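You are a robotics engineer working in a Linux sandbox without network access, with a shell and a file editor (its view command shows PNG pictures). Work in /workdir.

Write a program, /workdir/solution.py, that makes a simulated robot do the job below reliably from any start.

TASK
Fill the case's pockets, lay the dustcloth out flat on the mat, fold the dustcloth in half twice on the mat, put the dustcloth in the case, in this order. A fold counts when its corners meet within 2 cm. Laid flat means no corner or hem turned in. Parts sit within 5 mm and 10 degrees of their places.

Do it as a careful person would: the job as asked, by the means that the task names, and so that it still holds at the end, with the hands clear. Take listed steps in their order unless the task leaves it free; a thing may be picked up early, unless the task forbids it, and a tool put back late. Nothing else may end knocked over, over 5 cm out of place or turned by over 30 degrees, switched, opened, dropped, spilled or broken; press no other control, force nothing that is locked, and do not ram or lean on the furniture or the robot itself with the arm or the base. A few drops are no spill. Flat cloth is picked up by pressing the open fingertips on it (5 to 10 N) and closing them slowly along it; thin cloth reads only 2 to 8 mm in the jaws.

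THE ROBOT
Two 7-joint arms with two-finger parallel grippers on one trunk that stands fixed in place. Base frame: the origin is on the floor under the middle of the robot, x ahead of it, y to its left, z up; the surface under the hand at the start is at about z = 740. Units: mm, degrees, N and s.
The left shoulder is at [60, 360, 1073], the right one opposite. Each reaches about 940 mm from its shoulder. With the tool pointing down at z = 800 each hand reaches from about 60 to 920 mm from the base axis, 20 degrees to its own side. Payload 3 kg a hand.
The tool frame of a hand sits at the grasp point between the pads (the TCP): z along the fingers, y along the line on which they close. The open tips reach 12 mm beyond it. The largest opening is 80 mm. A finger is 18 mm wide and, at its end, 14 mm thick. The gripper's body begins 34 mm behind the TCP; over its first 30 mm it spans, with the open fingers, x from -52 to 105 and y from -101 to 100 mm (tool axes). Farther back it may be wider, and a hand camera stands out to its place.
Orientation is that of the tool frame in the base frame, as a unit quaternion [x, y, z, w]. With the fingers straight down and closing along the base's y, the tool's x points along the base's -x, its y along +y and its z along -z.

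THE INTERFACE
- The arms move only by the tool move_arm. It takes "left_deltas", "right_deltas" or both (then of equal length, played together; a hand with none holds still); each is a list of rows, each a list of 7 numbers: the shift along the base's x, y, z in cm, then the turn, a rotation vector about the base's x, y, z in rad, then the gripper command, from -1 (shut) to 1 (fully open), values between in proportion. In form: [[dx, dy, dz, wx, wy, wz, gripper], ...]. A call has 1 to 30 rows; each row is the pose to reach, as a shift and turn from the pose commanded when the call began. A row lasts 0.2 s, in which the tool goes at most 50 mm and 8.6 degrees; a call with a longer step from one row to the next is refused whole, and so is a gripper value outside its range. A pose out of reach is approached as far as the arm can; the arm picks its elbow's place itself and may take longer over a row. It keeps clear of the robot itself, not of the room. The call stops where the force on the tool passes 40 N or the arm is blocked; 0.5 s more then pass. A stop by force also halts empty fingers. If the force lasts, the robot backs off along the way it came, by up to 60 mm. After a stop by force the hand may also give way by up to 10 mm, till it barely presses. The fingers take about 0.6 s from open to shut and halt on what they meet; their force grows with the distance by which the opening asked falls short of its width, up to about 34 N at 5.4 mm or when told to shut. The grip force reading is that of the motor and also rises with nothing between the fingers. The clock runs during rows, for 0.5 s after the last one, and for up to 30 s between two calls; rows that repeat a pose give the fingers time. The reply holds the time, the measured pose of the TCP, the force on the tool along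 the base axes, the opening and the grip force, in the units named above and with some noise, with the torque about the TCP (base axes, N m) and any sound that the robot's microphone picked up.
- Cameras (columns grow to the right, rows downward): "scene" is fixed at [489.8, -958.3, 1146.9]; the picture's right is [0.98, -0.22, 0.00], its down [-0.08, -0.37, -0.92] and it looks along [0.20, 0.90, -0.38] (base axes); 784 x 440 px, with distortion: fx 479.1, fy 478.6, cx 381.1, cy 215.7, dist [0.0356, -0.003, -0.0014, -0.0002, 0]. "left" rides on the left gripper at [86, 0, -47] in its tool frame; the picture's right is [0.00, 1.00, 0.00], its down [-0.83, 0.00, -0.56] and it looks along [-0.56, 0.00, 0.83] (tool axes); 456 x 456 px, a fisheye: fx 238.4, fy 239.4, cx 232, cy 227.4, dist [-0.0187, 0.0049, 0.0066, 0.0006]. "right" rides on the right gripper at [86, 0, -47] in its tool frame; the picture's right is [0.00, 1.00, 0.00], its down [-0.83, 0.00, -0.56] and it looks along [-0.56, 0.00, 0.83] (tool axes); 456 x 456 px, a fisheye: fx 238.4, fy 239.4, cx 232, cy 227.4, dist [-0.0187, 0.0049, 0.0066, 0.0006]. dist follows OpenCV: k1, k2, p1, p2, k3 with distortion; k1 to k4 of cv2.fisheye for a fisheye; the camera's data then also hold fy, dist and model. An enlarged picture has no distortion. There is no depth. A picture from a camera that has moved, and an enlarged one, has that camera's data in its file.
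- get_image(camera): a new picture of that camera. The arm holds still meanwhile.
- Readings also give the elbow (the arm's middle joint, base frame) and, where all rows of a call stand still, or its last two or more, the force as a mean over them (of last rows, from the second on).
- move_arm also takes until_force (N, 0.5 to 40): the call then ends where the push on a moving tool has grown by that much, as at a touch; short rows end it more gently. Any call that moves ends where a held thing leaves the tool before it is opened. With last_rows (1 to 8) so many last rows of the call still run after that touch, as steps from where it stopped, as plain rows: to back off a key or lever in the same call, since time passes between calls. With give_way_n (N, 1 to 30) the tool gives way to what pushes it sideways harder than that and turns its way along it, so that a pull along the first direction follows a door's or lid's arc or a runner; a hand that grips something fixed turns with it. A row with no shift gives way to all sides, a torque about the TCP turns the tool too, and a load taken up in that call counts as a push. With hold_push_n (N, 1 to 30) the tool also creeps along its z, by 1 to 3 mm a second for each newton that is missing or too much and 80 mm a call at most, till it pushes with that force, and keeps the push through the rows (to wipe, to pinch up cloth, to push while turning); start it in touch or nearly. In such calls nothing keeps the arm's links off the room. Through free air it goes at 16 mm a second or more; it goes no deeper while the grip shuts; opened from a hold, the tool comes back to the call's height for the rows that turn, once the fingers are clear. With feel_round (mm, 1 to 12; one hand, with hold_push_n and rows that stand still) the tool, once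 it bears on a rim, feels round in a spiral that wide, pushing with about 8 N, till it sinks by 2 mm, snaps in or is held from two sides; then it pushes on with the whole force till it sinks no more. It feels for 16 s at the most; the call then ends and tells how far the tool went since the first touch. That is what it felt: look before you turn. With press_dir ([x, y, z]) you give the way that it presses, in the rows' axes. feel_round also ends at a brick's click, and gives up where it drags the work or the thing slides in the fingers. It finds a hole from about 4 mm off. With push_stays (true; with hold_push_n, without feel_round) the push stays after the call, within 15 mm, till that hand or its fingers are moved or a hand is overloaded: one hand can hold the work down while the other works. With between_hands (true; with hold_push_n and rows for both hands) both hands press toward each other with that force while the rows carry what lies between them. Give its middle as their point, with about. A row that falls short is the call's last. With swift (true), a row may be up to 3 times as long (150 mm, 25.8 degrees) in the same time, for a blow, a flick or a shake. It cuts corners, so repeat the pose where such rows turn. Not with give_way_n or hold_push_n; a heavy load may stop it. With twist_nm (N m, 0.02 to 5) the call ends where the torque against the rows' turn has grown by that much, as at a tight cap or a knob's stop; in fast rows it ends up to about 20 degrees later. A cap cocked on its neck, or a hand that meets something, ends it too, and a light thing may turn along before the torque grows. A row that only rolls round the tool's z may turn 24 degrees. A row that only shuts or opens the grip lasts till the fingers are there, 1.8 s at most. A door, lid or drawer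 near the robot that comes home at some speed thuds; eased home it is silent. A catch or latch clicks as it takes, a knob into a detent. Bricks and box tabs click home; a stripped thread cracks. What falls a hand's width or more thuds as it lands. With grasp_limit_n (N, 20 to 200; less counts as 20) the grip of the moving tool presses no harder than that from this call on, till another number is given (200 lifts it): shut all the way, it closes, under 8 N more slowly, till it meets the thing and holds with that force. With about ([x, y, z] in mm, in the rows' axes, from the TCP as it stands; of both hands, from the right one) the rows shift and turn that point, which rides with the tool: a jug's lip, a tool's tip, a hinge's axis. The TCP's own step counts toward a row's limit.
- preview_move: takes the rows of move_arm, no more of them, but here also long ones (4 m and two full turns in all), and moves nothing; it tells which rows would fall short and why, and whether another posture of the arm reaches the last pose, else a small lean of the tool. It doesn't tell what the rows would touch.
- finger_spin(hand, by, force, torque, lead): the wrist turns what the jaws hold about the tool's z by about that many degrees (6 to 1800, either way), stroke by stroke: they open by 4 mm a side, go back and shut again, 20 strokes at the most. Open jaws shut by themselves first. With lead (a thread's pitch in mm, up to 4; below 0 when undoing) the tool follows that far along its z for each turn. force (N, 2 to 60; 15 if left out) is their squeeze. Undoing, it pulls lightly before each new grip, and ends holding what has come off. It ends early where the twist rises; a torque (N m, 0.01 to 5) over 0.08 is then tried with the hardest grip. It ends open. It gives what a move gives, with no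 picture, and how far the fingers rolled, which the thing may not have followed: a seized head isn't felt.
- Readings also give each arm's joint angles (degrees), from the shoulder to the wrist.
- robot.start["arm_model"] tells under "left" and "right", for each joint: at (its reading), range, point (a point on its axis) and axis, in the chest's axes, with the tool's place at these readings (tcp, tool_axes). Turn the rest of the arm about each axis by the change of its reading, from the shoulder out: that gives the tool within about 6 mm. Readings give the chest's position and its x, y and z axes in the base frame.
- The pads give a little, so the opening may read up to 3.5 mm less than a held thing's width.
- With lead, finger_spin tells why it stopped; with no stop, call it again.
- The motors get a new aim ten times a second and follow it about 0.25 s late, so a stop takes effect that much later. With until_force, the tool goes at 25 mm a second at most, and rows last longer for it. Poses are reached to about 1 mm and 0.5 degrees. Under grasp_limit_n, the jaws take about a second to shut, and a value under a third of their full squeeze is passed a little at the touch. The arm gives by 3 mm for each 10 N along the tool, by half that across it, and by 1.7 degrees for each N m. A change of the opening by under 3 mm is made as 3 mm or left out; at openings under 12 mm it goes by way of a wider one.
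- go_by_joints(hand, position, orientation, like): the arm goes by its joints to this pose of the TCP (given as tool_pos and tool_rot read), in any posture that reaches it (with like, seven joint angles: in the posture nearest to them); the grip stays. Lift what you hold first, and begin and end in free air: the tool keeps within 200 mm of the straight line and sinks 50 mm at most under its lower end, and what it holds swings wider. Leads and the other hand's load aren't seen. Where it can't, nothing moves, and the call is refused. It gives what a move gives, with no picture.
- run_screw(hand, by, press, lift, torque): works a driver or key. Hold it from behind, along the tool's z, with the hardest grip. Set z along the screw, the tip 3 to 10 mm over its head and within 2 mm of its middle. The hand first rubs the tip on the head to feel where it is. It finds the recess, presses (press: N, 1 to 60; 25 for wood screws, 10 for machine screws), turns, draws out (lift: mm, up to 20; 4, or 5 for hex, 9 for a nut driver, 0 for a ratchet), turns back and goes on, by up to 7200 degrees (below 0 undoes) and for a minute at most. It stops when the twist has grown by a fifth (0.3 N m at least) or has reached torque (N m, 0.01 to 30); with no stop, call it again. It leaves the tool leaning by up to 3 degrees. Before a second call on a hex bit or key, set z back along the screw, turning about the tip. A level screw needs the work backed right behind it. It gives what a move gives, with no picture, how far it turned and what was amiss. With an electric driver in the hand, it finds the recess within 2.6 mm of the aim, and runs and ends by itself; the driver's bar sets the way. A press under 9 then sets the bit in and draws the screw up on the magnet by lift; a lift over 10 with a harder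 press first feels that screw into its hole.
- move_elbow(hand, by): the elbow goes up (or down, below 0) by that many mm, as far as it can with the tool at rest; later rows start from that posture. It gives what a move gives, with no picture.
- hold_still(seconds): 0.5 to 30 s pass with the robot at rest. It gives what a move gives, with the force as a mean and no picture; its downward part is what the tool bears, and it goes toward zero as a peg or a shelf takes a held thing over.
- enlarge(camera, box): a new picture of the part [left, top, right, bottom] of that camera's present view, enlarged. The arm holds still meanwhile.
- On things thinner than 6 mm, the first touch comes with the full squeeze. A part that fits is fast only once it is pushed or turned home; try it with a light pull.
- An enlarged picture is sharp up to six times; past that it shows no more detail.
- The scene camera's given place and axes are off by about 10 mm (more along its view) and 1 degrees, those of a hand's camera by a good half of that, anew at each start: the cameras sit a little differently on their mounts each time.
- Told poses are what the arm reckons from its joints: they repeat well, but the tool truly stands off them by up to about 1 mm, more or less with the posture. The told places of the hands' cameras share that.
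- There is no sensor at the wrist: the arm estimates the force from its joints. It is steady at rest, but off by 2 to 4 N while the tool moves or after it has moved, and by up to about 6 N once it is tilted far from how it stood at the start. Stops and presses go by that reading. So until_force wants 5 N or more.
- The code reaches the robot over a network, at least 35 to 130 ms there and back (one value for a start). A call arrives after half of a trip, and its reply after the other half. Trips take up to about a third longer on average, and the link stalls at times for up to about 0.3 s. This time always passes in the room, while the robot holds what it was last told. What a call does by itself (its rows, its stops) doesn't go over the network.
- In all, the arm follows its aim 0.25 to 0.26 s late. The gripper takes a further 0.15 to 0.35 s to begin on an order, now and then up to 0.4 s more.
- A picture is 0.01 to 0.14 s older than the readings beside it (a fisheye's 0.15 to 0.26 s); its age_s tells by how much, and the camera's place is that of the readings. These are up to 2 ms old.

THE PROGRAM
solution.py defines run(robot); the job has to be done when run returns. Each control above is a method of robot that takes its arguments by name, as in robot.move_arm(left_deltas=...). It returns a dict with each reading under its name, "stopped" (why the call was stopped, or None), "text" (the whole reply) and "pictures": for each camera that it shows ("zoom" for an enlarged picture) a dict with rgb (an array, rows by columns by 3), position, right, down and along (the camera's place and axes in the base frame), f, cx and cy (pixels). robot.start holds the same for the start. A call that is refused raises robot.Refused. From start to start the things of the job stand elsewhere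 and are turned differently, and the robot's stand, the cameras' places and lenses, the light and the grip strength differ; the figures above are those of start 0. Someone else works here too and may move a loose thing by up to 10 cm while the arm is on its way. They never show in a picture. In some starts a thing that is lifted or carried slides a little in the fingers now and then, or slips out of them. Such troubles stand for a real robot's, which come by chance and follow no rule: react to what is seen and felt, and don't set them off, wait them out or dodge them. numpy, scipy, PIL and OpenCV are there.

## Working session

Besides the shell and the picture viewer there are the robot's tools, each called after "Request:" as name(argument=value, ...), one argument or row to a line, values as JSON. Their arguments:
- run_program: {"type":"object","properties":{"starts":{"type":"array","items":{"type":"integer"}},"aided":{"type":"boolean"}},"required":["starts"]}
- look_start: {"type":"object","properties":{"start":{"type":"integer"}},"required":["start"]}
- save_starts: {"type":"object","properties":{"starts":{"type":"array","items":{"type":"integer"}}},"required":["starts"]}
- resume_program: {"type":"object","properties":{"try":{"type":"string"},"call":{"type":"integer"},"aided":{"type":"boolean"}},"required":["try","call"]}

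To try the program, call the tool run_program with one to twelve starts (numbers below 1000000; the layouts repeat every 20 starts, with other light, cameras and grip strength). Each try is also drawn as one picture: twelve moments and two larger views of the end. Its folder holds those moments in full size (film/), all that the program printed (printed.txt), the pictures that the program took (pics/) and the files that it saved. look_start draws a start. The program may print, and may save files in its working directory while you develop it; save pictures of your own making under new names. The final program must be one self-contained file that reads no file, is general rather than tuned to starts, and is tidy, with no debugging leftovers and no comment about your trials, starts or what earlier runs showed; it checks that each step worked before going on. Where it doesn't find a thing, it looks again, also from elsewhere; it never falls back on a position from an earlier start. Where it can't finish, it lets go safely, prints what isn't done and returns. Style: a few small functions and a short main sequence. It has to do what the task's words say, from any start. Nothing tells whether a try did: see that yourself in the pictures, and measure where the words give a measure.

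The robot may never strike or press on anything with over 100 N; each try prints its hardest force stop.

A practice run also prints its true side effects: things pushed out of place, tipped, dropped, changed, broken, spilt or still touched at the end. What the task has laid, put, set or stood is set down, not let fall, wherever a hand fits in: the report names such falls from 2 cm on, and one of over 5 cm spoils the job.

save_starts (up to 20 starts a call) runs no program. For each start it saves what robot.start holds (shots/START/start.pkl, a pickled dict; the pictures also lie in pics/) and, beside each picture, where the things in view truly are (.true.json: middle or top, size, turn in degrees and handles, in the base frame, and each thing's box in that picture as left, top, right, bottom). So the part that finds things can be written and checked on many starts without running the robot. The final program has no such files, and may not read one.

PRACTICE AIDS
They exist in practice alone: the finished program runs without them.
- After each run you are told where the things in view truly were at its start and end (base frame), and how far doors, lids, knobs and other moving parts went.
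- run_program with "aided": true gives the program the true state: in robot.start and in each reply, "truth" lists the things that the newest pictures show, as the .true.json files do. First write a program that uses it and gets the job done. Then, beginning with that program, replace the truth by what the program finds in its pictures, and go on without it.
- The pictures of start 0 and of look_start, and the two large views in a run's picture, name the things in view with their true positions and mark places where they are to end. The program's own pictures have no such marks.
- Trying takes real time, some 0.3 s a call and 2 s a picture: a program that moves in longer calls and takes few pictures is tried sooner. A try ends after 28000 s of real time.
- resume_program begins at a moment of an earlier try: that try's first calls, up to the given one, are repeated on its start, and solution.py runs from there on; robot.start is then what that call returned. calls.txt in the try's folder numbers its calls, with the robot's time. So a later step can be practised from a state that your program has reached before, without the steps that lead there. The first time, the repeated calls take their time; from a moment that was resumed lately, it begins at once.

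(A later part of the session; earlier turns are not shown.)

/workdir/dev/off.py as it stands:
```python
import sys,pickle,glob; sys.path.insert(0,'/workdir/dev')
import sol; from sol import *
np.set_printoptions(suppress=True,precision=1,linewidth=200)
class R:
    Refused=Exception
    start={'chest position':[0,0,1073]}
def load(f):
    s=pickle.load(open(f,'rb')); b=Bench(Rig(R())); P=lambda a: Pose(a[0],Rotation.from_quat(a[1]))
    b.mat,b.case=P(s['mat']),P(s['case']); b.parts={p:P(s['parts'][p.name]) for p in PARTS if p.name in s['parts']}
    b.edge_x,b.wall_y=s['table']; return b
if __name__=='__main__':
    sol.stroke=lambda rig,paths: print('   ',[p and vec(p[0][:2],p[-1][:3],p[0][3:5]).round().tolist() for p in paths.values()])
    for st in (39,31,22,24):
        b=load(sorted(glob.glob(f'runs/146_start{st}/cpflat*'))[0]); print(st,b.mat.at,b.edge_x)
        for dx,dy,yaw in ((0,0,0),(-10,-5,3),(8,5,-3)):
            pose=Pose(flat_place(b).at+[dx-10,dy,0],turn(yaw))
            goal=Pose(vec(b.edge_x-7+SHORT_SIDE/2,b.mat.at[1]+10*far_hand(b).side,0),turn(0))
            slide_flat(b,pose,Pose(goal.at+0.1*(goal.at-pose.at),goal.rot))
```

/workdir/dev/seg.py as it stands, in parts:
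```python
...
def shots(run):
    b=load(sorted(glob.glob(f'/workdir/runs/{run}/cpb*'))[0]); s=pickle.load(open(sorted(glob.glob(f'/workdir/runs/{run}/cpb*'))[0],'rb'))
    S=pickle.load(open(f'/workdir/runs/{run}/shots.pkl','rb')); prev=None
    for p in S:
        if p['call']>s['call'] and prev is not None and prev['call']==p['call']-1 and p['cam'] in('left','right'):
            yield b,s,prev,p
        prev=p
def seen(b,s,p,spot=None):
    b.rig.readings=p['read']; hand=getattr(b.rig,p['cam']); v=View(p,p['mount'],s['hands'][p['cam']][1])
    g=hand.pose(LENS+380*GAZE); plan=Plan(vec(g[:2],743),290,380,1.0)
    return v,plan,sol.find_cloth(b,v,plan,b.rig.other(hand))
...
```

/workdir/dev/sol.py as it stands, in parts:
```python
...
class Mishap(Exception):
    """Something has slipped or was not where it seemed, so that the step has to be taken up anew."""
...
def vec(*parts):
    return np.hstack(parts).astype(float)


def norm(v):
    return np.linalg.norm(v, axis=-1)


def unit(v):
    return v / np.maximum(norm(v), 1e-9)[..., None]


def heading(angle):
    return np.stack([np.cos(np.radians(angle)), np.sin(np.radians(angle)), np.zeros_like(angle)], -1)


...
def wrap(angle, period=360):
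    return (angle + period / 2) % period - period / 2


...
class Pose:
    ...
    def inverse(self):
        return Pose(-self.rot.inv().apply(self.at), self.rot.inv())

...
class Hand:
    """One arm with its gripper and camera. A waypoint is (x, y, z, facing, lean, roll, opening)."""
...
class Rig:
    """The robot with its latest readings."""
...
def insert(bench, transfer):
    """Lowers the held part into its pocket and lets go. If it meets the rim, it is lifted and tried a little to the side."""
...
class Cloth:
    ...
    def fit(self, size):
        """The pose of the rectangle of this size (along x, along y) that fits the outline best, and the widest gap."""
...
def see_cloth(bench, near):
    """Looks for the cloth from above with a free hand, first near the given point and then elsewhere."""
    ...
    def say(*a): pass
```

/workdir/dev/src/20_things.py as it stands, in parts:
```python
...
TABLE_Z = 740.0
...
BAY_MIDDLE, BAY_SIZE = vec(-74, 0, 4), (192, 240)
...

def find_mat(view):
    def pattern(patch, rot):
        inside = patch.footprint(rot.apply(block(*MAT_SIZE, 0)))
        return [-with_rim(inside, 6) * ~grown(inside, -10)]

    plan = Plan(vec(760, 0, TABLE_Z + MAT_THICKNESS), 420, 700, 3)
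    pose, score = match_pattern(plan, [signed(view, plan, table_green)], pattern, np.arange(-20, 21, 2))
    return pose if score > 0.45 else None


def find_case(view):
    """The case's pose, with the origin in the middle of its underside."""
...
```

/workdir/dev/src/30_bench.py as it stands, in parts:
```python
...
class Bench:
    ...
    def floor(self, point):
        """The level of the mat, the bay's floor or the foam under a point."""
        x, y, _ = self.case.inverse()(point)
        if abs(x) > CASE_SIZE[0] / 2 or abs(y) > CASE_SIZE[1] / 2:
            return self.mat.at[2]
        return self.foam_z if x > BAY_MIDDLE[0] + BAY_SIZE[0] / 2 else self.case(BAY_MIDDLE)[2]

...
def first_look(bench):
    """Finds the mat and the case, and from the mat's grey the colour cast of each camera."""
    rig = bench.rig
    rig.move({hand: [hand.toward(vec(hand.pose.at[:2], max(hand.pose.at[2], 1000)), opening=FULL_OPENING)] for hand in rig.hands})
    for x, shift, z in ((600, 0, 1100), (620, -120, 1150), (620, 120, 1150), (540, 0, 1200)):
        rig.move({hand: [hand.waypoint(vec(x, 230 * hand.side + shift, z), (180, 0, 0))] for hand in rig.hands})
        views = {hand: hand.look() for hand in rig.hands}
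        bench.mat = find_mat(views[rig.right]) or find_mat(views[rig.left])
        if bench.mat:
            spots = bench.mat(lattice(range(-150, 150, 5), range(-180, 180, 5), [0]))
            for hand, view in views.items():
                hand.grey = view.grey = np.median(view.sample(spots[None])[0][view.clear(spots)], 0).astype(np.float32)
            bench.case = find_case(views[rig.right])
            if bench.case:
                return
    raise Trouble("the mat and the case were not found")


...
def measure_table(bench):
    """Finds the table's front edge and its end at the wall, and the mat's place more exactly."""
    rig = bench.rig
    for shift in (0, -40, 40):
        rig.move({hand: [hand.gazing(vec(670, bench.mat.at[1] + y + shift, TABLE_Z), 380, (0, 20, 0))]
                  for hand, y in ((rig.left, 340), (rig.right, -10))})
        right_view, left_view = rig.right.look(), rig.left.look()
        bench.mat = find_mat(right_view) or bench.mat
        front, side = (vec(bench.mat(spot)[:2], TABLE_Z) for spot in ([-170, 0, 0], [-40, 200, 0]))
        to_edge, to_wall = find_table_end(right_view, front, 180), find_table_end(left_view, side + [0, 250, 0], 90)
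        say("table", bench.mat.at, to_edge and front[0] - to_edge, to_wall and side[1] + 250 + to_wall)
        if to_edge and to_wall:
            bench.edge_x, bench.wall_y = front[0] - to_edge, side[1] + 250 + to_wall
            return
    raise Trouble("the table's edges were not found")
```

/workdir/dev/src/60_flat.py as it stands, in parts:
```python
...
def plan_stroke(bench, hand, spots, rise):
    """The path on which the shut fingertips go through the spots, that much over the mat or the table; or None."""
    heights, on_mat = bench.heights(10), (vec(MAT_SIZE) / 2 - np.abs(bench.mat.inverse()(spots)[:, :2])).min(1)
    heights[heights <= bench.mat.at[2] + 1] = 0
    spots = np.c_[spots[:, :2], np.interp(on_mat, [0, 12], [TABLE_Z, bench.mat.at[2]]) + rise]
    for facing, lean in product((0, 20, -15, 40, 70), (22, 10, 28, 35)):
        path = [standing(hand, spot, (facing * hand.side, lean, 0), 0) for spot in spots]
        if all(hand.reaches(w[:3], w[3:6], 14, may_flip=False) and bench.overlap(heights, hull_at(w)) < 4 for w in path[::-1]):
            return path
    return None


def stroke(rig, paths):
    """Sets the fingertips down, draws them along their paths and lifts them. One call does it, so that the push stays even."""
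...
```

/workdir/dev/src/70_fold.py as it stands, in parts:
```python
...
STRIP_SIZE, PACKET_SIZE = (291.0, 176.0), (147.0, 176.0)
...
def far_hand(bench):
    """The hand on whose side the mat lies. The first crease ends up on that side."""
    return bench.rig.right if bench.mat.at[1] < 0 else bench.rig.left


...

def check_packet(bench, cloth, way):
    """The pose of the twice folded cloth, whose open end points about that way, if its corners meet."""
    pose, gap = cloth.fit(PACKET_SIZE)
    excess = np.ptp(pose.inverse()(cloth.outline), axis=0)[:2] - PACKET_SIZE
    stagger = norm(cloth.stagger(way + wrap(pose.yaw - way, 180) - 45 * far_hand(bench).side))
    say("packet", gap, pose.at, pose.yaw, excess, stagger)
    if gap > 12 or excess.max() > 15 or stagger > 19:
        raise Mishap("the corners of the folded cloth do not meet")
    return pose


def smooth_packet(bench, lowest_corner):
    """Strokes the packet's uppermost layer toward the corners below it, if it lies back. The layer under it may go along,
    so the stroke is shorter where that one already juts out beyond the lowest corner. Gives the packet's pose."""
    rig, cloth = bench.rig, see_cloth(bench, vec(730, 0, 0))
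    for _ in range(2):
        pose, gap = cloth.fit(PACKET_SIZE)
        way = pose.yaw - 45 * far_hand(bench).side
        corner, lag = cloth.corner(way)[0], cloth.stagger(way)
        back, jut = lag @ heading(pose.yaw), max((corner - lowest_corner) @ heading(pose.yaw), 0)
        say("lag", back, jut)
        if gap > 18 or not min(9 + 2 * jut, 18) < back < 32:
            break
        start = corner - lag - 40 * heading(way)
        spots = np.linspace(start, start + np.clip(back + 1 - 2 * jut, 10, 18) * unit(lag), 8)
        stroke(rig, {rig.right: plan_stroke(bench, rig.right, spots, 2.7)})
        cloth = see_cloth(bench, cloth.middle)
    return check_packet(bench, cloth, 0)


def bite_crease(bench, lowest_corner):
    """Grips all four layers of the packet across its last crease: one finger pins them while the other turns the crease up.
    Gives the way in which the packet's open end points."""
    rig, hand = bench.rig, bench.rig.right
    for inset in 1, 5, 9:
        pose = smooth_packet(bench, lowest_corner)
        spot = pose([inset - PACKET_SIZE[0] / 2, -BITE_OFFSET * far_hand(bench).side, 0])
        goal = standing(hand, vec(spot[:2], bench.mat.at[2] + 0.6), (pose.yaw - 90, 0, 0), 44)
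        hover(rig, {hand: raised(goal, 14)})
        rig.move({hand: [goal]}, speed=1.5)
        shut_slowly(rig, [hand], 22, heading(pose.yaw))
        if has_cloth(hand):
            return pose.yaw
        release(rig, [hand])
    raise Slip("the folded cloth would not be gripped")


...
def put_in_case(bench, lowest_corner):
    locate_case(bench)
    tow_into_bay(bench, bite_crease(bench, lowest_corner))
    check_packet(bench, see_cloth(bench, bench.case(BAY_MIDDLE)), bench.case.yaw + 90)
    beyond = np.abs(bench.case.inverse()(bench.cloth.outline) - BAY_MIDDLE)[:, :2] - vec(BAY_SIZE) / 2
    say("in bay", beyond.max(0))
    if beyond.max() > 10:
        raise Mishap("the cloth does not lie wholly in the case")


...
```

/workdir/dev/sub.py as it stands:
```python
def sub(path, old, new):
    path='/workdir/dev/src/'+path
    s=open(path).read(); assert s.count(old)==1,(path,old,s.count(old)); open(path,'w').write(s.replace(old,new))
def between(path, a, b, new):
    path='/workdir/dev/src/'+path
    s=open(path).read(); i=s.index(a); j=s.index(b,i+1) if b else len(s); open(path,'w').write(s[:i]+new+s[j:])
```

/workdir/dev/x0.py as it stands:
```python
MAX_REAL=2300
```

```bash
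cd /workdir; cat > /tmp/e.py <<'E'
import sys; sys.path.insert(0,'/workdir/dev')
from sub import *
sub('20_things.py','''def find_mat(view):
''','''def find_mat(view, case):
    """The mat's pose, if the best match for it is not the case."""
''')
sub('20_things.py','''    return pose if score > 0.45 else None''','''    return pose if score > 0.45 and (case is None or norm(pose.at - case.at) > 280) else None''')
sub('30_bench.py','''        bench.mat = find_mat(views[rig.right]) or find_mat(views[rig.left])
''','''        bench.case = find_case(views[rig.right])
        bench.mat = find_mat(views[rig.right], bench.case) or find_mat(views[rig.left], bench.case)
''')
sub('30_bench.py','''            if bench.case:
                return''','''            if bench.case and norm(bench.mat.at - bench.case.at) > 280:
                return''')
sub('30_bench.py','find_mat(right_view) or','find_mat(right_view, bench.case) or')
sub('60_flat.py','''that much over the mat or the table; or None."""''','''that much over the bay, mat or table; or None."""''')
sub('60_flat.py','''    spots = np.c_[spots[:, :2], np.interp(on_mat, [0, 12], [TABLE_Z, bench.mat.at[2]]) + rise]
    for facing, lean in product((0, 20, -15, 40, 70), (22, 10, 28, 35)):
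''','''    floor = bench.floor(spots[0])
    in_bay = floor > bench.mat.at[2]
    spots = np.c_[spots[:, :2], np.interp(on_mat, [0, 12], [floor if in_bay else TABLE_Z, floor]) + rise]
    for facing, lean in product((0, 20, -15, 40, 70), (5, 0) if in_bay else (22, 10, 28, 35)):
''')
between('70_fold.py','def check_packet','def bite_crease','''def open_corner(bench, pose, way):
    """The directions in which the packet's open end and its open corner point; the end points roughly the given way."""
    way += wrap(pose.yaw - way, 180)
    return way, way - 45 * far_hand(bench).side


def check_packet(bench, cloth, way):
    """The pose of the twice folded cloth, whose open end points about that way, if its corners meet."""
    pose, gap = cloth.fit(PACKET_SIZE)
    excess = np.ptp(pose.inverse()(cloth.outline), axis=0)[:2] - PACKET_SIZE
    stagger = norm(cloth.stagger(open_corner(bench, pose, way)[1]))
    say("packet", gap, pose.at, pose.yaw, excess, stagger)
    if gap > 14 or excess.max() > 16 or stagger > 19:
        raise Mishap("the corners of the folded cloth do not meet")
    return pose


def smooth_packet(bench, cloth, way, lowest_corner, least_lag):
    """Strokes the packet's uppermost layer toward the corners below it, if it lies back. The layer under it may go along,
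    so the stroke is shorter where that one already juts out beyond the lowest corner. Gives the packet's pose."""
    rig = bench.rig
    for _ in range(3):
        pose, gap = cloth.fit(PACKET_SIZE)
        ahead, diagonal = open_corner(bench, pose, way)
        corner, lag = cloth.corner(diagonal)[0], cloth.stagger(diagonal)
        back, jut = lag @ heading(ahead), max((corner - lowest_corner) @ heading(ahead), 0)
        say("lag", back, jut)
        if gap > 20 or not (min(least_lag + 2 * jut, 17) < back < 40 or 19 < norm(lag) < 30):
            break
        start = corner - lag - 40 * heading(diagonal)
        spots = np.linspace(start, start + np.clip(norm(lag) + 1 - 2 * jut, 10, 18) * unit(lag), 8)
        stroke(rig, {rig.right: plan_stroke(bench, rig.right, spots, 2.7)})
        cloth = see_cloth(bench, cloth.middle)
    return check_packet(bench, cloth, way)


''')
sub('70_fold.py','smooth_packet(bench, lowest_corner)\n        spot','smooth_packet(bench, see_cloth(bench, vec(730, 0, 0)), 0, lowest_corner, 9)\n        spot')
sub('70_fold.py','''    check_packet(bench, see_cloth(bench, bench.case(BAY_MIDDLE)), bench.case.yaw + 90)
''','''    cloth, way = see_cloth(bench, bench.case(BAY_MIDDLE)), bench.case.yaw + 90
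    smooth_packet(bench, cloth, way, cloth.corner(way - 45 * far_hand(bench).side)[0], 14)
''')
E
cat dev/sub.py; python3 /tmp/e.py && python3 dev/build.py dev/x0.py; cat dev/offrun.py; grep -a "^\[\(7[0-9]\|8[0-9]\|9[0-9]\|1[0-3][0-9]\) " runs/149_start128/log.txt | cut -c1-220 | head -40; echo; grep -a -B8 -A6 "^\[260 " runs/149_start133/log.txt | cut -c1-330 | head -30; grep -a "\[stop\]" runs/149_start131/log.txt | cut -c1-260; tail -3 runs/149_start133/printed.txt | cut -c1-300
```

```text
def sub(path, old, new):
    path='/workdir/dev/src/'+path
    s=open(path).read(); assert s.count(old)==1,(path,old,s.count(old)); open(path,'w').write(s.replace(old,new))
def between(path, a, b, new):
    path='/workdir/dev/src/'+path
    s=open(path).read(); i=s.index(a); j=s.index(b,i+1) if b else len(s); open(path,'w').write(s[:i]+new+s[j:])
from seg import *
run=sys.argv[1]
seq=[]
for b,s,a,p in shots(run):
    t=[t for t in p['truth'] or [] if t['name']=='dustcloth']
    if t and p.get('model')!='fisheye': seq.append((p['call'],t[0]['lies_open'],p))
want=[int(c) for c in sys.argv[2].split(',')]
queue=[p for c,l,p in seq if c in want]
sol.say=lambda *a: print('   ',*[np.round(x,1) if isinstance(x,(np.ndarray,float)) else x for x in a]) if a[0] not in('corner',) else None
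sol.checkpoint=lambda *a: None
def fake_see(bench,near):
    p=queue.pop(0); bench.cloth=seen(b,s,p)[2]; print('see',p['call']); return bench.cloth
sol.see_cloth=fake_see
Rig.move=lambda self,paths,**k: [h.__setattr__('opening',pp[-1][6]) for h,pp in paths.items()] and True
Rig.play=lambda self,rows,**k: True
Rig.rest=lambda self,s: None
Hand.mend_posture=lambda self: None
sol.has_cloth=lambda h: True
sol.pinch=lambda rig,p: print('    pinch',[(h.name,x.waypoint(h).round()) for h,x in p.items()])
sol.locate_case=lambda b: None
sol.put_down=lambda b: (_ for _ in ()).throw(SystemExit('mishap'))
try: sol.stow_cloth(b); print('done')
except IndexError as e: print('queue empty',e)
[71 t99.2] find grease pot 15 0.1 [755.3 -20.1 742. ] -125.0 True
[71 t99.2] take grease pot [755.3 -20.1 742. ] None [755.3 -20.1 775.  -20.   20.   -0.   38. ]
[75 t106.7] gripped 44.2 45.8 [ 0.9 -0.   0.4] [ 0.2 -0.8  1.9]
[76 t108.4] mishap stopped in row 7 (right hand): the held thing left the tool; the commanded pose is now the measured one
[80 t114.4] find grease pot 55 1.7 [731.2 -95.  742. ] -110.6 True
[80 t114.4] find bit box 9 0.5 [622.   23.1 742. ] -102.4 True
[80 t114.4] find wax stick 4 0.6 [ 780.8 -115.8  742. ] 175.0 True
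[80 t114.4] find tape roll 15 0.5 [ 712.2 -196.2  742. ] 170.2 True
[80 t114.4] find short screwdriver 5 0.8 [ 659.  -116.5  756.3] 108.4 False
[80 t114.4] plan grease pot True right [731.2 -95.  775.    9.4  20.   -0.   67.8] [ 889.5 -326.2  805.   -30.    20.    -0.    67.8]
[83 t119.3] find grease pot 15 0.8 [ 747.9 -105.1  765. ] 129.1 False
[86 t123.1] find grease pot 15 0.7 [ 748.1 -105.1  765. ] 150.3 False
[86 t123.1] take grease pot [ 748.1 -105.1  765. ] None [719.8 -88.2 768.  -30.7  20.   -0.   67.8]
[90 t141.0] gripped 43.9 46.0 [-0.1  0.3  0.4] [ 0.4 -0.1 -1.6]
[96 t149.9] find grease pot 45 1.2 [804.9  21.1 765. ] 159.1 False
[96 t149.9] find bit box 9 0.6 [622.6  23.2 742. ] -102.2 True
[96 t149.9] find wax stick 4 0.5 [ 781.1 -115.4  742. ] -145.0 True
[96 t149.9] find tape roll 15 0.5 [ 712.8 -195.9  742. ] 135.0 True
[96 t149.9] find short screwdriver 5 0.6 [ 658.9 -116.8  756.3] 45.0 False
[96 t149.9] plan grease pot True right [774.3  33.2 768.  -21.6  35.    0.   58. ] [ 888.  -323.6  805.  -240.   -55.    -0.    58. ]
[99 t154.9] find grease pot 15 1.3 [804.5  20.  765. ] 154.4 False
[99 t154.9] take grease pot [804.5  20.  765. ] None [773.7  31.9 768.  -21.   35.   -0.   58. ]
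[103 t163.1] gripped 43.9 46.0 [ 0.1  0.1 -0.2] [-1.1  0.8  1.5]
[107 t173.3] pocket grease pot 3 1.3 [ 893.1 -326.3  772. ] -5.0 expected [ 889.5 -326.2  786. ]
[111 t180.4] elbow right 118.3 [ 70.6  47.8 -47.8 107.5 -31.8  44.1 117.9]
[114 t185.2] pocket grease pot 3 1.3 [ 893.4 -326.1  772. ] -5.0 expected [ 889.5 -326.2  786. ]
[118 t192.4] elbow right 117.3 [ 70.3  47.8 -47.5 107.5 -32.1  44.  117.9]
[121 t197.1] pocket grease pot 3 1.3 [ 893.1 -326.3  772. ] -5.0 expected [ 889.5 -326.2  786. ]
[124 t202.1] mishap the pocket for the grease pot was not found
[125 t204.3] elbow right 123.0 [ 71.6  48.6 -49.1 107.8 -29.6  43.3 116.6]
[132 t221.5] find grease pot 65 1.2 [804.5  22.2 765. ] 169.7 False
[132 t221.5] find bit box 10 0.6 [622.5  23.3 742. ] -101.9 True
[132 t221.5] find wax stick 4 0.5 [ 781.1 -115.3  742. ] 175.0 True
[132 t221.5] find tape roll 15 0.5 [ 712.7 -196.1  742. ] 170.2 True
[132 t221.5] find short screwdriver 4 0.7 [ 658.  -116.8  756.3] 63.4 False
[132 t221.5] plan grease pot True right [773.7  33.9 768.  -20.8  35.    0.   58. ] [ 888.  -323.6  805.  -240.   -55.    -0.    58. ]
[133 t224.9] elbow right -16.7 [  20.4   25.3    8.7   93.3  -14.1   52.8 -134.3]
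[136 t228.5] find grease pot 15 1.3 [764.4  34.1 765. ] -18.4 False
[139 t232.2] find grease pot 15 0.7 [803.5  20.8 765. ] 169.5 False
[139 t232.2] mishap the grease pot is not where it seemed

[246 t340.8] seated? tape roll [ 4.6 -0.5  0. ] None
[252 t348.4] find tape roll 4 0.3 [ 815.1 -335.9  772. ] -120.1 True
[252 t348.4] seated? tape roll [ 4.5 -0.5  0. ] None
[252 t348.4] plan tape roll False right [ 816.2 -337.7  809.    -9.9   20.    -0.    33. ] [805. -60. 765.  -0.  20.  -0.  33.]
[255 t351.8] find tape roll 9 0.8 [ 815.5 -336.   786. ] -125.0 True
[255 t351.8] take tape roll [ 815.5 -336.   786. ] None [ 815.5 -336.   809.   -20.    20.    -0.    33. ]
[259 t359.0] gripped 51.0 53.8 [ 0.5 -0.1 -0.3] [-0.5  0.3  0.6]
   [stop] 260 stopped in row 5 (right hand): the force on the tool passed its limit  [-0.7, 0.5, 1.2] [0.0, -0.7, 6.6] [449.0, 331.6, 1079.3] [-15.9, 256.9, 1373.1] [-32.8, -34.0, 33.5, 145.0, 20.0, 65.6, -12.7] [816.0, -292.1, 848.0] [341.9, -323.9, 1233.9] [8.1, 45.8, -3.1, 90.2, -16.4, 25.5, -144.0]
[260 t360.6] mishap stopped in row 5 (right hand): the force on the tool passed its limit at 47 N (the readings are from after the stop); the commanded pose is now the measured one
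[265 t366.9] find tape roll 5 6.6 [ 816.7 -308.5  772. ] 125.0 True
[265 t366.9] seated? tape roll None None
[271 t374.7] find tape roll 3 0.2 [ 815.8 -307.3  772. ] 169.9 True
[271 t374.7] seated? tape roll [ 1.3 -0.8  0. ] None
[274 t379.4] find bit box 6 0.6 [780.8  80.3 742. ] -116.1 True
[274 t379.4] find wax stick 10 0.7 [ 683.4 -119.6  742. ] 125.0 True
   [stop] 225 stopped in row 5 (left hand): the force on the tool passed its limit a [0.4, -0.2, 0.8] [0.7, 0.7, 0.0] [714.3, 432.2, 752.6] [347.0, 364.0, 1228.9] [1.7, 47.0, -8.4, 99.1, 10.8, 34.8, -194.9] [565.5, -350.2, 1030.3] [117.8, -352.1, 1394.0] [-14.
   [stop] 230 stopped in row 14 (left hand): the force on the tool passed its limit  [-0.2, -0.5, 1.1] [0.4, 0.6, -0.2] [709.6, 431.5, 752.6] [345.2, 366.1, 1233.0] [1.0, 46.2, -7.6, 100.5, 9.9, 33.7, -194.2] [565.5, -350.2, 1030.3] [117.8, -352.1, 1394.0] [-1
   [stop] 311 stopped in row 6 (left hand): the held thing left the tool; the comman [-1.0, -0.8, 0.4] [-0.4, 0.6, 0.8]
   [stop] 345 stopped in row 9 (left hand): the force on the tool passed its limit a [-18.9, 3.0, 28.1] [-1.0, 0.0, 1.7] [597.2, 225.7, 756.9] [295.0, 293.8, 1290.1] [16.8, 33.7, -3.0, 129.6, -6.5, 7.3, -159.2] [598.2, -86.2, 758.3] [293.0, -242.1, 1269.0] [27
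   [stop] 346 stopped in row 1 (left hand): the force on the tool passed its limit a [0.2, -1.9, 2.9] [-1.2, -0.1, 2.0] [597.3, 225.5, 757.1] [294.0, 294.1, 1291.1] [16.7, 33.6, -2.9, 129.5, -6.5, 7.6, -159.2] [598.3, -86.3, 758.3] [293.0, -242.1, 1269.0] [27.
   [stop] 365 stopped in row 8 (left hand): the held thing left the tool; the comman [-0.6, 0.3, 1.3] [-0.4, -0.3, 2.5]
dev limit
```

```bash
cd /workdir; cat dev/src/40_parts.py; sed -n 140,160p dev/src/20_things.py
```

```text
# ---------------------------------------------------------------- planning the parts' moves

@dataclass
class Transfer:
    """How a hand takes a part and where it lets go: held is the part's pose in the tool frame, play the open jaws' room."""
    part: Part
    hand: Hand
    held: Pose
    play: float
    target: Pose = None
    fills: bool = False

    @cached_property
    def width(self):
        return np.ptp(self.held(self.part.body)[:, 1])

    @property
    def holds(self):
        return self.hand.opening == 0 and self.width - 8 < self.hand.reading("width") < self.width + 3

    def opening(self, play):
        return min(self.width + play, FULL_OPENING)

    def waypoint(self, pose, rise=0.0):
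        tool = pose * self.held.inverse()
        return self.hand.waypoint(tool.at + rise * UP, attitude_of(tool.rot))


def grips(part, pose, anywhere):
    """The tool poses from which the part can be gripped where it stands or lies: at its usual place, or else anywhere."""
    if is_upright(pose):
        at = pose((part.grip_height + 2 * anywhere) * UP)
        return [Pose(at + shift * heading(pose.yaw + way), tool_turn((pose.yaw + way, lean, 0)))
                for lean in (20, 30, 10, 0, 40) + (-15, -30) * anywhere for way in range(0, 360, 15 if part.is_round else 90)
                for shift in ((0, 24, -24) if anywhere and part is BOX and way % 180 else (0,))]
    ends = np.ptp(part.shape[:, 2]) * vec(0.15, 0.5, 0.85) + part.shape[:, 2].min()
    spots = pose(np.outer(vec(part.grip_height, ends if anywhere else []), UP))
    spots[:, 2] = np.maximum(spots[:, 2] + 3, pose(part.body)[:, 2].min() + 20)
    return [Pose(at + abs(roll) / 4 * UP, tool_turn((bearing(pose.rot.apply(-UP)) + way, lean, roll))) for at in spots
            for lean in (50, 35, 20, 0, -20) for way in (0, 180) for roll in ((0, 15, -15, 28, -28) if lean < 50 else (0,))]


def seat_depth(part):
    return 35 if part is DRIVER else POCKET_DEPTH


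def seat(bench, part, yaw=0):
    return bench.pocket(part) * Pose(-seat_depth(part) * UP, turn(yaw))


def plan_transfer(bench, hand, part, pose, targets, may_drop=0.0):
    """The handiest way to take the part to one of the target poses without touching anything else, or None."""
    def strain(tool):
        facing, lean, roll = attitude_of(tool.rot)
        return abs(wrap(facing - bearing(tool.at - hand.shoulder) - 15 * hand.side)) / 3 + abs(lean - 20) + 5 * abs(roll)

    def possible(tool, opening, slack):
        return (hand.reaches(tool.at, attitude_of(tool.rot), stretch)
                and bench.overlap(heights, tool(hand_points(opening))) <= slack)

    for margin, slack, stretch, play in (15, 0, 0, 22), (15, may_drop, 0, 22), (6, may_drop, 10, 22), (3, may_drop, 14, 9):
        heights = bench.heights(margin, without=part)
        for grip in sorted(grips(part, pose, margin < 6 and not may_drop), key=strain):
            transfer = Transfer(part, hand, grip.inverse() * pose, play)
            if possible(grip, transfer.opening(play), 0):
                for transfer.target in sorted(targets, key=lambda target: strain(target * transfer.held.inverse())):
                    if possible(transfer.target * transfer.held.inverse(), transfer.opening(12), slack):
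                        return transfer
    return None


def plan_filling(bench, part):
    pose, step = bench.parts[part], 5 if part is DRIVER else 15 if part.is_round else 180
    if part is BOX and not is_upright(pose):
        return None
    transfer = plan_transfer(bench, bench.rig.right, part, pose, [seat(bench, part, yaw) for yaw in range(0, 360, step)], 8)
    if transfer:
        transfer.fills = True
    return transfer


def resting(part, rot, spot):
    body = rot.apply(part.body)
    return Pose(spot - vec(body.mean(0)[:2], body[:, 2].min()), rot)


def plan_shift(bench, part):
    """A move of the part to an open spot on the mat: if possible so that it can go to its pocket from there, or else
    so that it lies better to hand. A lying box is rolled past its tipping point and settles on its next face."""
    def crowding(spot):
        nearest = min([norm(other.at - spot) for other in bench.parts.values() if other is not pose], default=140)
        return norm(spot - bench.mat([-50, -60, 0])) + 4 * max(140 - nearest, 0)

    pose, heights = bench.parts[part], bench.heights(24, without=part)
    turned = [] if is_upright(pose) else [turn(way - bearing(pose.rot.apply(-UP))) * pose.rot for way in (-45, -20, -70, -110)]
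    upright = [turn(yaw) for yaw in range(0, 360, 15) if part.is_round or abs(wrap(yaw, 180)) < 35]
    if part is BOX and turned:
        upright = [turn(yaw, -22) for yaw in range(-45, 31, 15)]
    for rots in [turned] if part is DRIVER else [upright, turned]:
        for spot in sorted(bench.mat(lattice(range(-120, 61, 30), range(-160, 150, 30), [0])), key=crowding)[:12]:
            targets = [resting(part, rot, spot) for rot in rots]
            targets = [target for target in targets if bench.overlap(heights, target(part.body)) < 2]
            for hand in bench.rig.hands[::-1] if targets else ():
                transfer = plan_transfer(bench, hand, part, pose, targets)
                if transfer:
                    return transfer
    return None


def plan_move(bench, found):
    """The next move: into a pocket, or else to a better place. The wax stick waits, as it would be in the box's way."""
    due = [part for part in found if part is not WAX or BOX not in found]
    handy = [part for part in due if bench.floor(bench.parts[part].at) < bench.foam_z]
    for part in handy:
        if transfer := plan_filling(bench, part):
            return transfer
    for part in sorted(found, key=lambda part: (bench.shifts.count(part), part in handy)):
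        if bench.shifts.count(part) < (6 if part in due else 1) and (transfer := plan_shift(bench, part)):
            return transfer
    return None


# ---------------------------------------------------------------- filling the pockets

PROBES = np.vstack([0 * UP, 1.7 * heading(vec(90, -90, 0, 180)), 3 * heading(np.arange(45, 360, 45)), 4.8 * heading(np.arange(0, 360, 45))])


def over(hand, point, attitude):
    """The waypoint that has the camera straight above a point."""
    attitude = attitude[0], max(attitude[1], 10), 0
    return hand.waypoint(point + 150 * UP - tool_turn(attitude).apply(LENS), attitude)


def surroundings(points, margin=14):
    return np.vstack([points + margin * way for way in COMPASS[::9]])


def locate_parts(bench, parts):
    """Looks for the parts on the mat, and from further places, the case among them, as long as any is missing."""
    missing, hand = list(parts), bench.rig.right
    spots = [bench.mat([-40, 0, 0]), bench.mat([-110, 130, 0]), bench.case([30, 40, 40]),
             *bench.mat([[-110, -130, 0], [60, 130, 0], [60, -130, 0]]), bench.case([0, -140, 0])]
    for spot in spots:
        view = survey(bench, hand, spot)
        for part in list(missing):
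            pose = find_part(view, part, bench.floor)
            if pose and view.clear(pose(part.body)).all():
                bench.parts[part] = pose
                missing.remove(part)
        if not missing:
            break
    for part in missing:
        bench.parts.pop(part, None)


def locate_case(bench, attitude=(-10, 12, 0), load=NO_LOAD, without=None):
    hand = bench.rig.right
    bench.travel(hand, hand.gazing(bench.case.at + [60, 0, 0], 380, attitude), load, without)
    bench.place_case(find_case(hand.look()) or bench.case)


def locate_pocket(bench, part, attitude, load=NO_LOAD):
    """Looks straight down into the part's pocket and puts the case's known place right by it."""
    hand, without = bench.rig.right, part if len(load) else None
    for less_lean in 0, 10, 20:
        expected = bench.pocket(part)
        bench.travel(hand, over(hand, expected.at, (attitude[0], attitude[1] - less_lean)), load, without)
        pocket = find_pocket(hand.look(surroundings(expected(part.pocket), 20)), part, expected)
        if pocket:
            bench.place_case(pocket * Pose(-vec(part.pocket_at, CASE_SIZE[2]), turn(0)))
            if norm(pocket.at - expected.at) < 8:
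                return
        else:
            locate_case(bench, attitude, load, without)
    raise Mishap(f"the pocket for the {part.name} was not found")


def is_seated(bench, part):
    """Looks whether the part is in its pocket, and if it seems not to be, whether the case has moved."""
    hand = bench.rig.right
    for again in False, True:
        if again:
            locate_case(bench)
        place = seat(bench, part)
        bench.travel(hand, over(hand, bench.pocket(part).at + 20 * UP, (-10, 25, 0)))
        pose = find_part(hand.look(surroundings(place(part.body))), part, lambda _, z=place.at[2]: z, place.at, seated=True)
        say("seated?", part.name, pose and pose.at - place.at, truth(part.name) and (truth(part.name)["centre"], truth(part.name)["tilt"]))
        if pose and norm(pose.at - place.at) < 3:
            bench.parts[part] = pose
            return True
    return False


def look_closely(bench, transfer):
    """Finds the part from straight above. Gives the transfer as planned anew for that pose."""
    part, hand = transfer.part, transfer.hand
    attitude = transfer.waypoint(bench.parts[part])[3:6]
    for _ in range(2):
        pose = bench.parts[part]
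        middle = pose(part.shape.mean(0))
        bench.travel(hand, over(hand, middle, attitude))
        bench.parts[part] = seen = find_part(hand.look(surroundings(pose(part.body))), part, bench.floor, middle) or pose
        if seen is not pose and norm((seen(part.shape.mean(0)) - middle)[:2]) < 14:
            anew = transfer.fills and plan_filling(bench, part) or plan_shift(bench, part)
            if anew and anew.hand is hand:
                return anew
            break
    raise Mishap(f"the {part.name} is not where it seemed")


def take(bench, transfer):
    hand, part, pose = transfer.hand, transfer.part, bench.parts[transfer.part]
    grip = transfer.waypoint(pose)
    say("take", part.name, pose.at, truth(part.name) and truth(part.name)["centre"], grip)
    bench.travel(hand, vec(grip[:6], transfer.opening(transfer.play)))
    if not (hand.go(grip[:3], grip[3:6], until_force=12) and hand.go(grip[:3], grip[3:6])):
        raise Mishap(f"the fingers met something at the {part.name}")
    bench.rig.play({hand: [hand.toward(opening=0)] * 3})
    transfer.held = hand.pose.inverse() * pose
    transfer.held.at[1] -= transfer.held(part.shape.mean(0))[1]
    say("gripped", hand.reading("width"), transfer.width, hand.pose.at - grip[:3], hand.reading("contact_force"))
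    if not transfer.holds:
        raise Slip(f"the {part.name} is not in the hand")


def let_go(hand, opening):
    hand.rig.move({hand: [hand.toward(opening=opening)] * 3 + [hand.toward(hand.pose.at + 45 * UP, opening=opening)]}, speed=20)


def set_down(bench, transfer, target):
    hand, part, goal = transfer.hand, transfer.part, transfer.waypoint(target, -1)
    bench.travel(hand, goal, transfer.held(part.body), without=part)
    hand.go(goal[:3], goal[3:6], until_force=6)
    let_go(hand, transfer.opening(12))
    bench.parts[part] = target


def insert(bench, transfer):
    """Lowers the held part into its pocket and lets go. If it meets the rim, it is lifted and tried a little to the side."""
    hand, part = transfer.hand, transfer.part
    yaw, load = transfer.target.yaw - bench.case.yaw, transfer.held(part.body)
    if part is not DRIVER:
        locate_pocket(bench, part, transfer.waypoint(transfer.target)[3:6], load)
    place = seat(bench, part, yaw)
    above, goal = transfer.waypoint(place, seat_depth(part) + 5), transfer.waypoint(place)
    hull = (place * transfer.held.inverse())(hand_points(transfer.opening(12)))
    goal[2] += np.clip(bench.overlap(bench.heights(6, part), hull), 0, 8)
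    bench.travel(hand, raised(above, 18), load, without=part)
    if not hand.go(above[:3], above[3:6], until_force=10):
        raise Mishap(f"the {part.name} met something over its pocket")
    for offset in turn(goal[3]).apply(PROBES):
        bench.rig.move({hand: [hand.toward(vec(hand.pose.at[:2], above[2])), hand.toward(above[:3] + offset, above[3:6])]})
        if not transfer.holds:
            raise Slip(f"the {part.name} is not in the hand")
        hand.go(goal[:3] + offset, goal[3:6], until_force=8)
        say("insert", part.name, "depth", bench.foam_z - (hand.pose * transfer.held).at[2], offset, hand.pose.at - goal[:3], hand.reading("contact_force"), goal)
        depth = bench.foam_z - (hand.pose * transfer.held).at[2]
        if depth > 8 or depth > 4 and hand.pose.at[2] - goal[2] < 3:
            let_go(hand, transfer.opening(12))
            bench.parts[part] = place
            return
    raise Mishap(f"the {part.name} would not go in")


def free_hand(bench, transfer):
    """After a mishap: stands a part that is still held back where it was, and lifts the open hand."""
    hand = transfer.hand
    with suppress(Mishap):
        if transfer.holds:
            set_down(bench, transfer, bench.parts[transfer.part])
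            return
    with suppress(Mishap):
        let_go(hand, max(hand.opening, transfer.opening(transfer.play)))


def move_part(bench, transfer):
    """Carries a transfer out; whether the part has come to rest in its pocket remains to be seen."""
    rig, part = bench.rig, transfer.part
    say("plan", part.name, transfer.fills, transfer.hand.name, transfer.waypoint(bench.parts[part]), transfer.waypoint(transfer.target))
    try:
        if transfer.fills and part is DRIVER:
            locate_pocket(bench, part, (-10, 25, 0))
        if transfer.hand is rig.left:
            bench.travel(rig.right, parking(rig.right))
        transfer = look_closely(bench, transfer)
        take(bench, transfer)
        if transfer.fills:
            insert(bench, transfer)
        else:
            bench.shifts.append(part)
            set_down(bench, transfer, transfer.target)
    except Mishap as mishap:
        say("mishap", mishap)
        free_hand(bench, transfer)
    if transfer.hand is rig.left:
        bench.travel(rig.left, parking(rig.left))


def nudge(bench, part):
    """Sets the shut fingertips on a part that cannot be gripped, and drags it toward the middle of the mat or of the bay."""
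    hand, pose, heights = bench.rig.right, bench.parts[part], bench.heights(4, without=part)
    top = vec(pose(part.shape).mean(0)[:2], pose(part.body)[:, 2].max())
    goal = bench.case(BAY_MIDDLE) if bench.floor(top) > bench.mat.at[2] else bench.mat([-50, 0, 0])
    for lean, facing, swerve in product((0, 12, 25, -15), (0, -45, 45, -90, -135, 180), (0, 45, -45)):
        way = 40 * heading(bearing(goal - top) + swerve)
        path = [standing(hand, top + share * way, (facing, lean, 0), 0) for share in (0, 0.5, 1)]
        if all(hand.reaches(w[:3], w[3:6], 14) and bench.overlap(heights, hull_at(w)) <= 0 for w in path):
            say("nudge", part.name, top, way, facing, lean)
            bench.travel(hand, raised(path[0], 10))
            hand.go(path[0][:3] - 5 * UP, until_force=6)
            bench.rig.move({hand: [hand.toward(hand.pose.at + way + z * UP) for z in (-1.5, 30)]}, speed=6)
            return


def fill_pockets(bench):
    def by_pocket(part):
        return part in bench.parts and norm((bench.parts[part].at - bench.pocket(part).at)[:2]) < 12

    bench.travel(bench.rig.left, parking(bench.rig.left))
    loose = list(PARTS)
    for _ in range(32):
        with suppress(Mishap):
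            loose = [part for part in loose if not (by_pocket(part) and is_seated(bench, part))]
            if not loose:
                return
            locate_parts(bench, loose)
            loose = [part for part in loose if not (by_pocket(part) and is_seated(bench, part))]
            found = [part for part in loose if part in bench.parts]
            if transfer := plan_move(bench, found):
                move_part(bench, transfer)
            elif found:
                nudge(bench, min(found, key=bench.shifts.count))
    raise Trouble("not in its pocket: " + ", ".join(part.name for part in loose))
    say("find", part.name, len(fits), misfit, pose and pose.at, pose and pose.yaw, pose and is_upright(pose))
    if misfit > 2.2:
        return None
    return tip_first(view, part, pose) if part in (BOTTLE, DRIVER) and not is_upright(pose) else pose


def find_pocket(view, part, expected):
    """The pose of the part's empty pocket, if the view shows it near the expected one."""
    hue, saturation, value = view.colours()
    yellow_rim = Pose(expected.at - (part is POT) * POCKET_DEPTH * UP, expected.rot)
    fits = [fit_silhouette(view, part.pocket, yellow_rim, outline) for strictness in STRICTNESS
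            for outline in blobs(pocket_yellow(hue, saturation, value, strictness) | (part is DRIVER) & (value < 0.5))
            if norm(view.on_level(outline, expected.at[2]).mean(0) - expected.at) < 20]
    pose, misfit = min(fits, key=lambda fit: fit[1], default=(None, np.inf))
    say("pocket", part.name, len(fits), misfit, pose and pose.at, pose and pose.yaw, "expected", expected.at)
    if misfit > 1.2:
        return None
    return Pose(vec(pose.at[:2], expected.at[2]), expected.rot if part.is_round else pose.rot)


def match_pattern(plan, evidence, pattern, yaws):
```

```bash
cd /workdir; sed -n 112,143p dev/src/20_things.py; grep -ah "seated?" runs/149_*/log.txt runs/147_*/log.txt | awk '{ $1="";$2=""; print }' | cut -c1-120 | python3 -c "
import sys,re,numpy as np
for l in sys.stdin:
    m=re.search(r'\[([^\]]*)\]',l)
    if 'None None' in l or not m: print(l.strip()); continue
    v=np.array(m.group(1).split(),float)
    if np.hypot(*v[:2])>2: print(l.strip())
" | head -30; cd dev; cat > bayrun.py <<'E'
from seg import *
sol.say=lambda *a: print('   ',*[np.round(x,1) if isinstance(x,(np.ndarray,float)) else x for x in a]) if a[0] not in('corner','stagger') else None
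Rig.move=lambda self,paths,**k: True
Rig.play=lambda self,rows,**k: True
Hand.mend_posture=lambda self: None
for run,call in (('138',343),('123',362),('125',395),('133',498),('133',724),('139',345),('128',741),('136',478),('131',9999)):
    L=[(b,s,p) for b,s,a,p in shots('149_start'+run) if p['call']<=call and p.get('model')!='fisheye']
    b,s,p=L[-1]; print(run,p['call'])
    cloth=seen(b,s,p)[2]; sol.see_cloth=lambda bench,near: cloth
    way=b.case.yaw+90
    try: smooth_packet(b,cloth,way,cloth.corner(way-45*far_hand(b).side)[0],14)
    except Mishap as m: print('   mishap',m)
E
time python3 bayrun.py 2>&1 | uniq | awk '!s[$0]++' | head -70
```

```text
def is_lettered(view, outline, z):
    """Whether thin dark strokes show within an outline on that level; under glare they may be faint."""
    rim = view.on_level(outline, z)
    plan = Plan(rim.mean(0), 50, 50, 0.5)
    rgb, inside = cv2.GaussianBlur(np.float32(view.sample(plan.points)), (0, 0), 1.5), grown(plan.footprint(rim), -10)
    if not inside.any():
        return False
    strokes = cv2.morphologyEx(rgb[..., 1], cv2.MORPH_BLACKHAT, disc(6))[inside] / np.median(rgb[inside, 1] + 1)
    return np.percentile(strokes, 98) > 0.05 - 0.035 * np.mean(rgb[inside].min(-1) > 200)


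def find_part(view, part, floor, near=None, seated=False):
    """The pose of the part that best fits a blob of its colour, or None. floor gives the level under a point."""
    colours, fits = view.colours(), []
    for strictness in STRICTNESS:
        for outline in blobs(part.colour(*colours, strictness)):
            z = floor(view.on_level(outline, TABLE_Z + CASE_SIZE[2] + 10).mean(0))
            middle, sides, angle = cv2.minAreaRect(np.float32(view.on_level(outline, z + 20)[:, :2]))
            if min(sides) < 15 or max(sides) > 130 or (near is not None and norm(near[:2] - middle) > 40):
                continue
            lettered = part is BOX and is_lettered(view, outline, z + 28)
            may_be_pocket = part is BOX and z > TABLE_Z + 10 and not lettered
            if not may_be_pocket:
                for stance in stances(part, z, angle + 90 * (sides[1] > sides[0]), seated, lettered):
                    shape = part.body if part is POT and not is_upright(stance) else part.shape
                    pose, misfit = fit_silhouette(view, shape, stance, outline)
                    fits.append((misfit + 0.5 * (not is_upright(pose) and part is not DRIVER), pose))
    misfit, pose = min(fits, key=lambda fit: fit[0], default=(np.inf, None))
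    say("find", part.name, len(fits), misfit, pose and pose.at, pose and pose.yaw, pose and is_upright(pose))
    if misfit > 2.2:
        return None
    return tip_first(view, part, pose) if part in (BOTTLE, DRIVER) and not is_upright(pose) else pose
seated? bit box [-0.4 -2.8 0. ] None
seated? tape roll [ 2.3 -4.1 0. ] None
seated? tape roll [ 4.5 -0.3 0. ] None
seated? tape roll [ 4.6 -0.5 0. ] None
seated? tape roll [ 4.6 -0.4 0. ] None
seated? tape roll [4. 0.3 0. ] None
seated? tape roll [ 4.5 -0.3 0. ] None
seated? tape roll [ 4.3 -0.2 0. ] None
seated? tape roll [ 4.5 -0.4 0. ] None
seated? tape roll [ 4.4 -0.4 0. ] None
seated? tape roll [ 4.5 -0.2 0. ] None
seated? tape roll [ 4.6 -0.5 0. ] None
seated? tape roll [ 4.5 -0.5 0. ] None
seated? tape roll None None
seated? wax stick [-0.3 -2. 0. ] None
seated? bit box [-0. -3. 0.] ([814.0, -485.0, 786.0], 0)
seated? short screwdriver [-1.5 -1.5 0. ] ([891.0, -484.0, 794.0], 0)
138 343
    lag 23.0 0.0
    stroke [ 626. -415.  625. -397.    0.    5.]
    packet 8.8 [ 677.3 -436.9  743. ] -88.7 [ 5.6 12.1] 23.0
   mishap the corners of the folded cloth do not meet
123 362
    lag 20.0 0.3
    stroke [ 642. -411.  634. -396.    0.    5.]
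    packet 6.4 [ 682.3 -436.6  743. ] 88.8 [8.  7.3] 22.8
125 395
    lag 21.0 0.0
    stroke [ 636. -412.  629. -396.   -0.    5.]
    packet 5.1 [ 677.3 -436.1  743. ] -89.3 [7.1 6. ] 22.8
133 498
    lag 30.0 0.0
    stroke [ 640. -397.  631. -381.    0.    5.]
    packet 6.6 [ 676.2 -407.9  743. ] -88.0 [8.6 5.9] 33.5
133 724
    lag 21.0 1.0
    stroke [ 632. -384.  634. -366.    0.    5.]
    packet 8.3 [ 681.3 -411.5  743. ] 85.5 [10.5  4. ] 21.0
139 345
    stroke [ 617. -426.  617. -408.   -0.    5.]
    packet 13.1 [ 667.6 -442.8  743. ] -89.9 [14.7  7. ] 23.0
128 741
    stroke [ 619. -422.  617. -404.   -0.    5.]
    packet 5.4 [ 675.4 -439.   743. ] -81.4 [9.2 7.9] 21.0
136 478
    lag 2.0 0.0
    packet 3.2 [ 675.9 -432.1  743. ] -88.2 [5.6 6. ] 4.5
131 412
    lag 3.0 0.0
    packet 3.0 [ 674.4 -331.8  743. ] 88.2 [4.  5.2] 3.6
Traceback (most recent call last):
  File "<string>", line 6, in <module>
    v=np.array(m.group(1).split(),float)
ValueError: could not convert string to float: '928.0,'

real	0m2.920s
user	0m2.884s
sys	0m0.309s
```

```bash
cd /workdir/dev; python3 - <<'E'
import pickle,numpy as np
for st in (40,41,46,47):
    S=pickle.load(open(f'/workdir/runs/147_start{st}/shots.pkl','rb'))
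    for p in S:
        t=[t for t in p['truth'] or [] if t['name']=='dustcloth']
        if t and t[0]['lies_open']<0.3 and p.get('model')!='fisheye' and np.ptp(np.array(t[0]['own_corners'])[:,:2],axis=0).max()<40:
            print(st,p['call'],np.array(t[0]['own_corners']).round(1).tolist())
E
```

```text
40 343 [[806.0, 61.0, 743.0], [802.0, 62.0, 743.0], [807.0, 62.0, 744.0], [800.0, 66.0, 748.0]]
40 349 [[806.0, 61.0, 743.0], [802.0, 62.0, 743.0], [809.0, 63.0, 744.0], [809.0, 65.0, 747.0]]
40 362 [[592.0, -359.0, 745.0], [592.0, -358.0, 745.0], [591.0, -358.0, 746.0], [591.0, -357.0, 749.0]]
41 324 [[807.0, 61.0, 746.0], [801.0, 64.0, 745.0], [817.0, 62.0, 744.0], [803.0, 64.0, 754.0]]
41 330 [[807.0, 61.0, 743.0], [804.0, 64.0, 743.0], [830.0, 60.0, 743.0], [819.0, 63.0, 752.0]]
41 336 [[807.0, 61.0, 743.0], [805.0, 64.0, 743.0], [833.0, 61.0, 743.0], [828.0, 61.0, 749.0]]
41 349 [[586.0, -359.0, 745.0], [586.0, -358.0, 745.0], [589.0, -328.0, 745.0], [584.0, -362.0, 754.0]]
41 357 [[586.0, -359.0, 745.0], [586.0, -358.0, 745.0], [589.0, -328.0, 745.0], [584.0, -362.0, 754.0]]
46 375 [[816.0, 63.0, 751.0], [802.0, 65.0, 749.0], [804.0, 61.0, 743.0], [803.0, 60.0, 744.0]]
46 382 [[819.0, 65.0, 749.0], [817.0, 64.0, 750.0], [805.0, 61.0, 743.0], [803.0, 60.0, 744.0]]
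46 395 [[580.0, -370.0, 753.0], [583.0, -371.0, 753.0], [583.0, -372.0, 745.0], [585.0, -372.0, 746.0]]
47 382 [[806.0, 58.0, 749.0], [800.0, 62.0, 748.0], [802.0, 61.0, 743.0], [805.0, 62.0, 746.0]]
47 388 [[806.0, 59.0, 748.0], [805.0, 61.0, 749.0], [802.0, 61.0, 743.0], [805.0, 62.0, 746.0]]
47 401 [[593.0, -361.0, 748.0], [591.0, -362.0, 749.0], [590.0, -365.0, 745.0], [590.0, -361.0, 747.0]]
```

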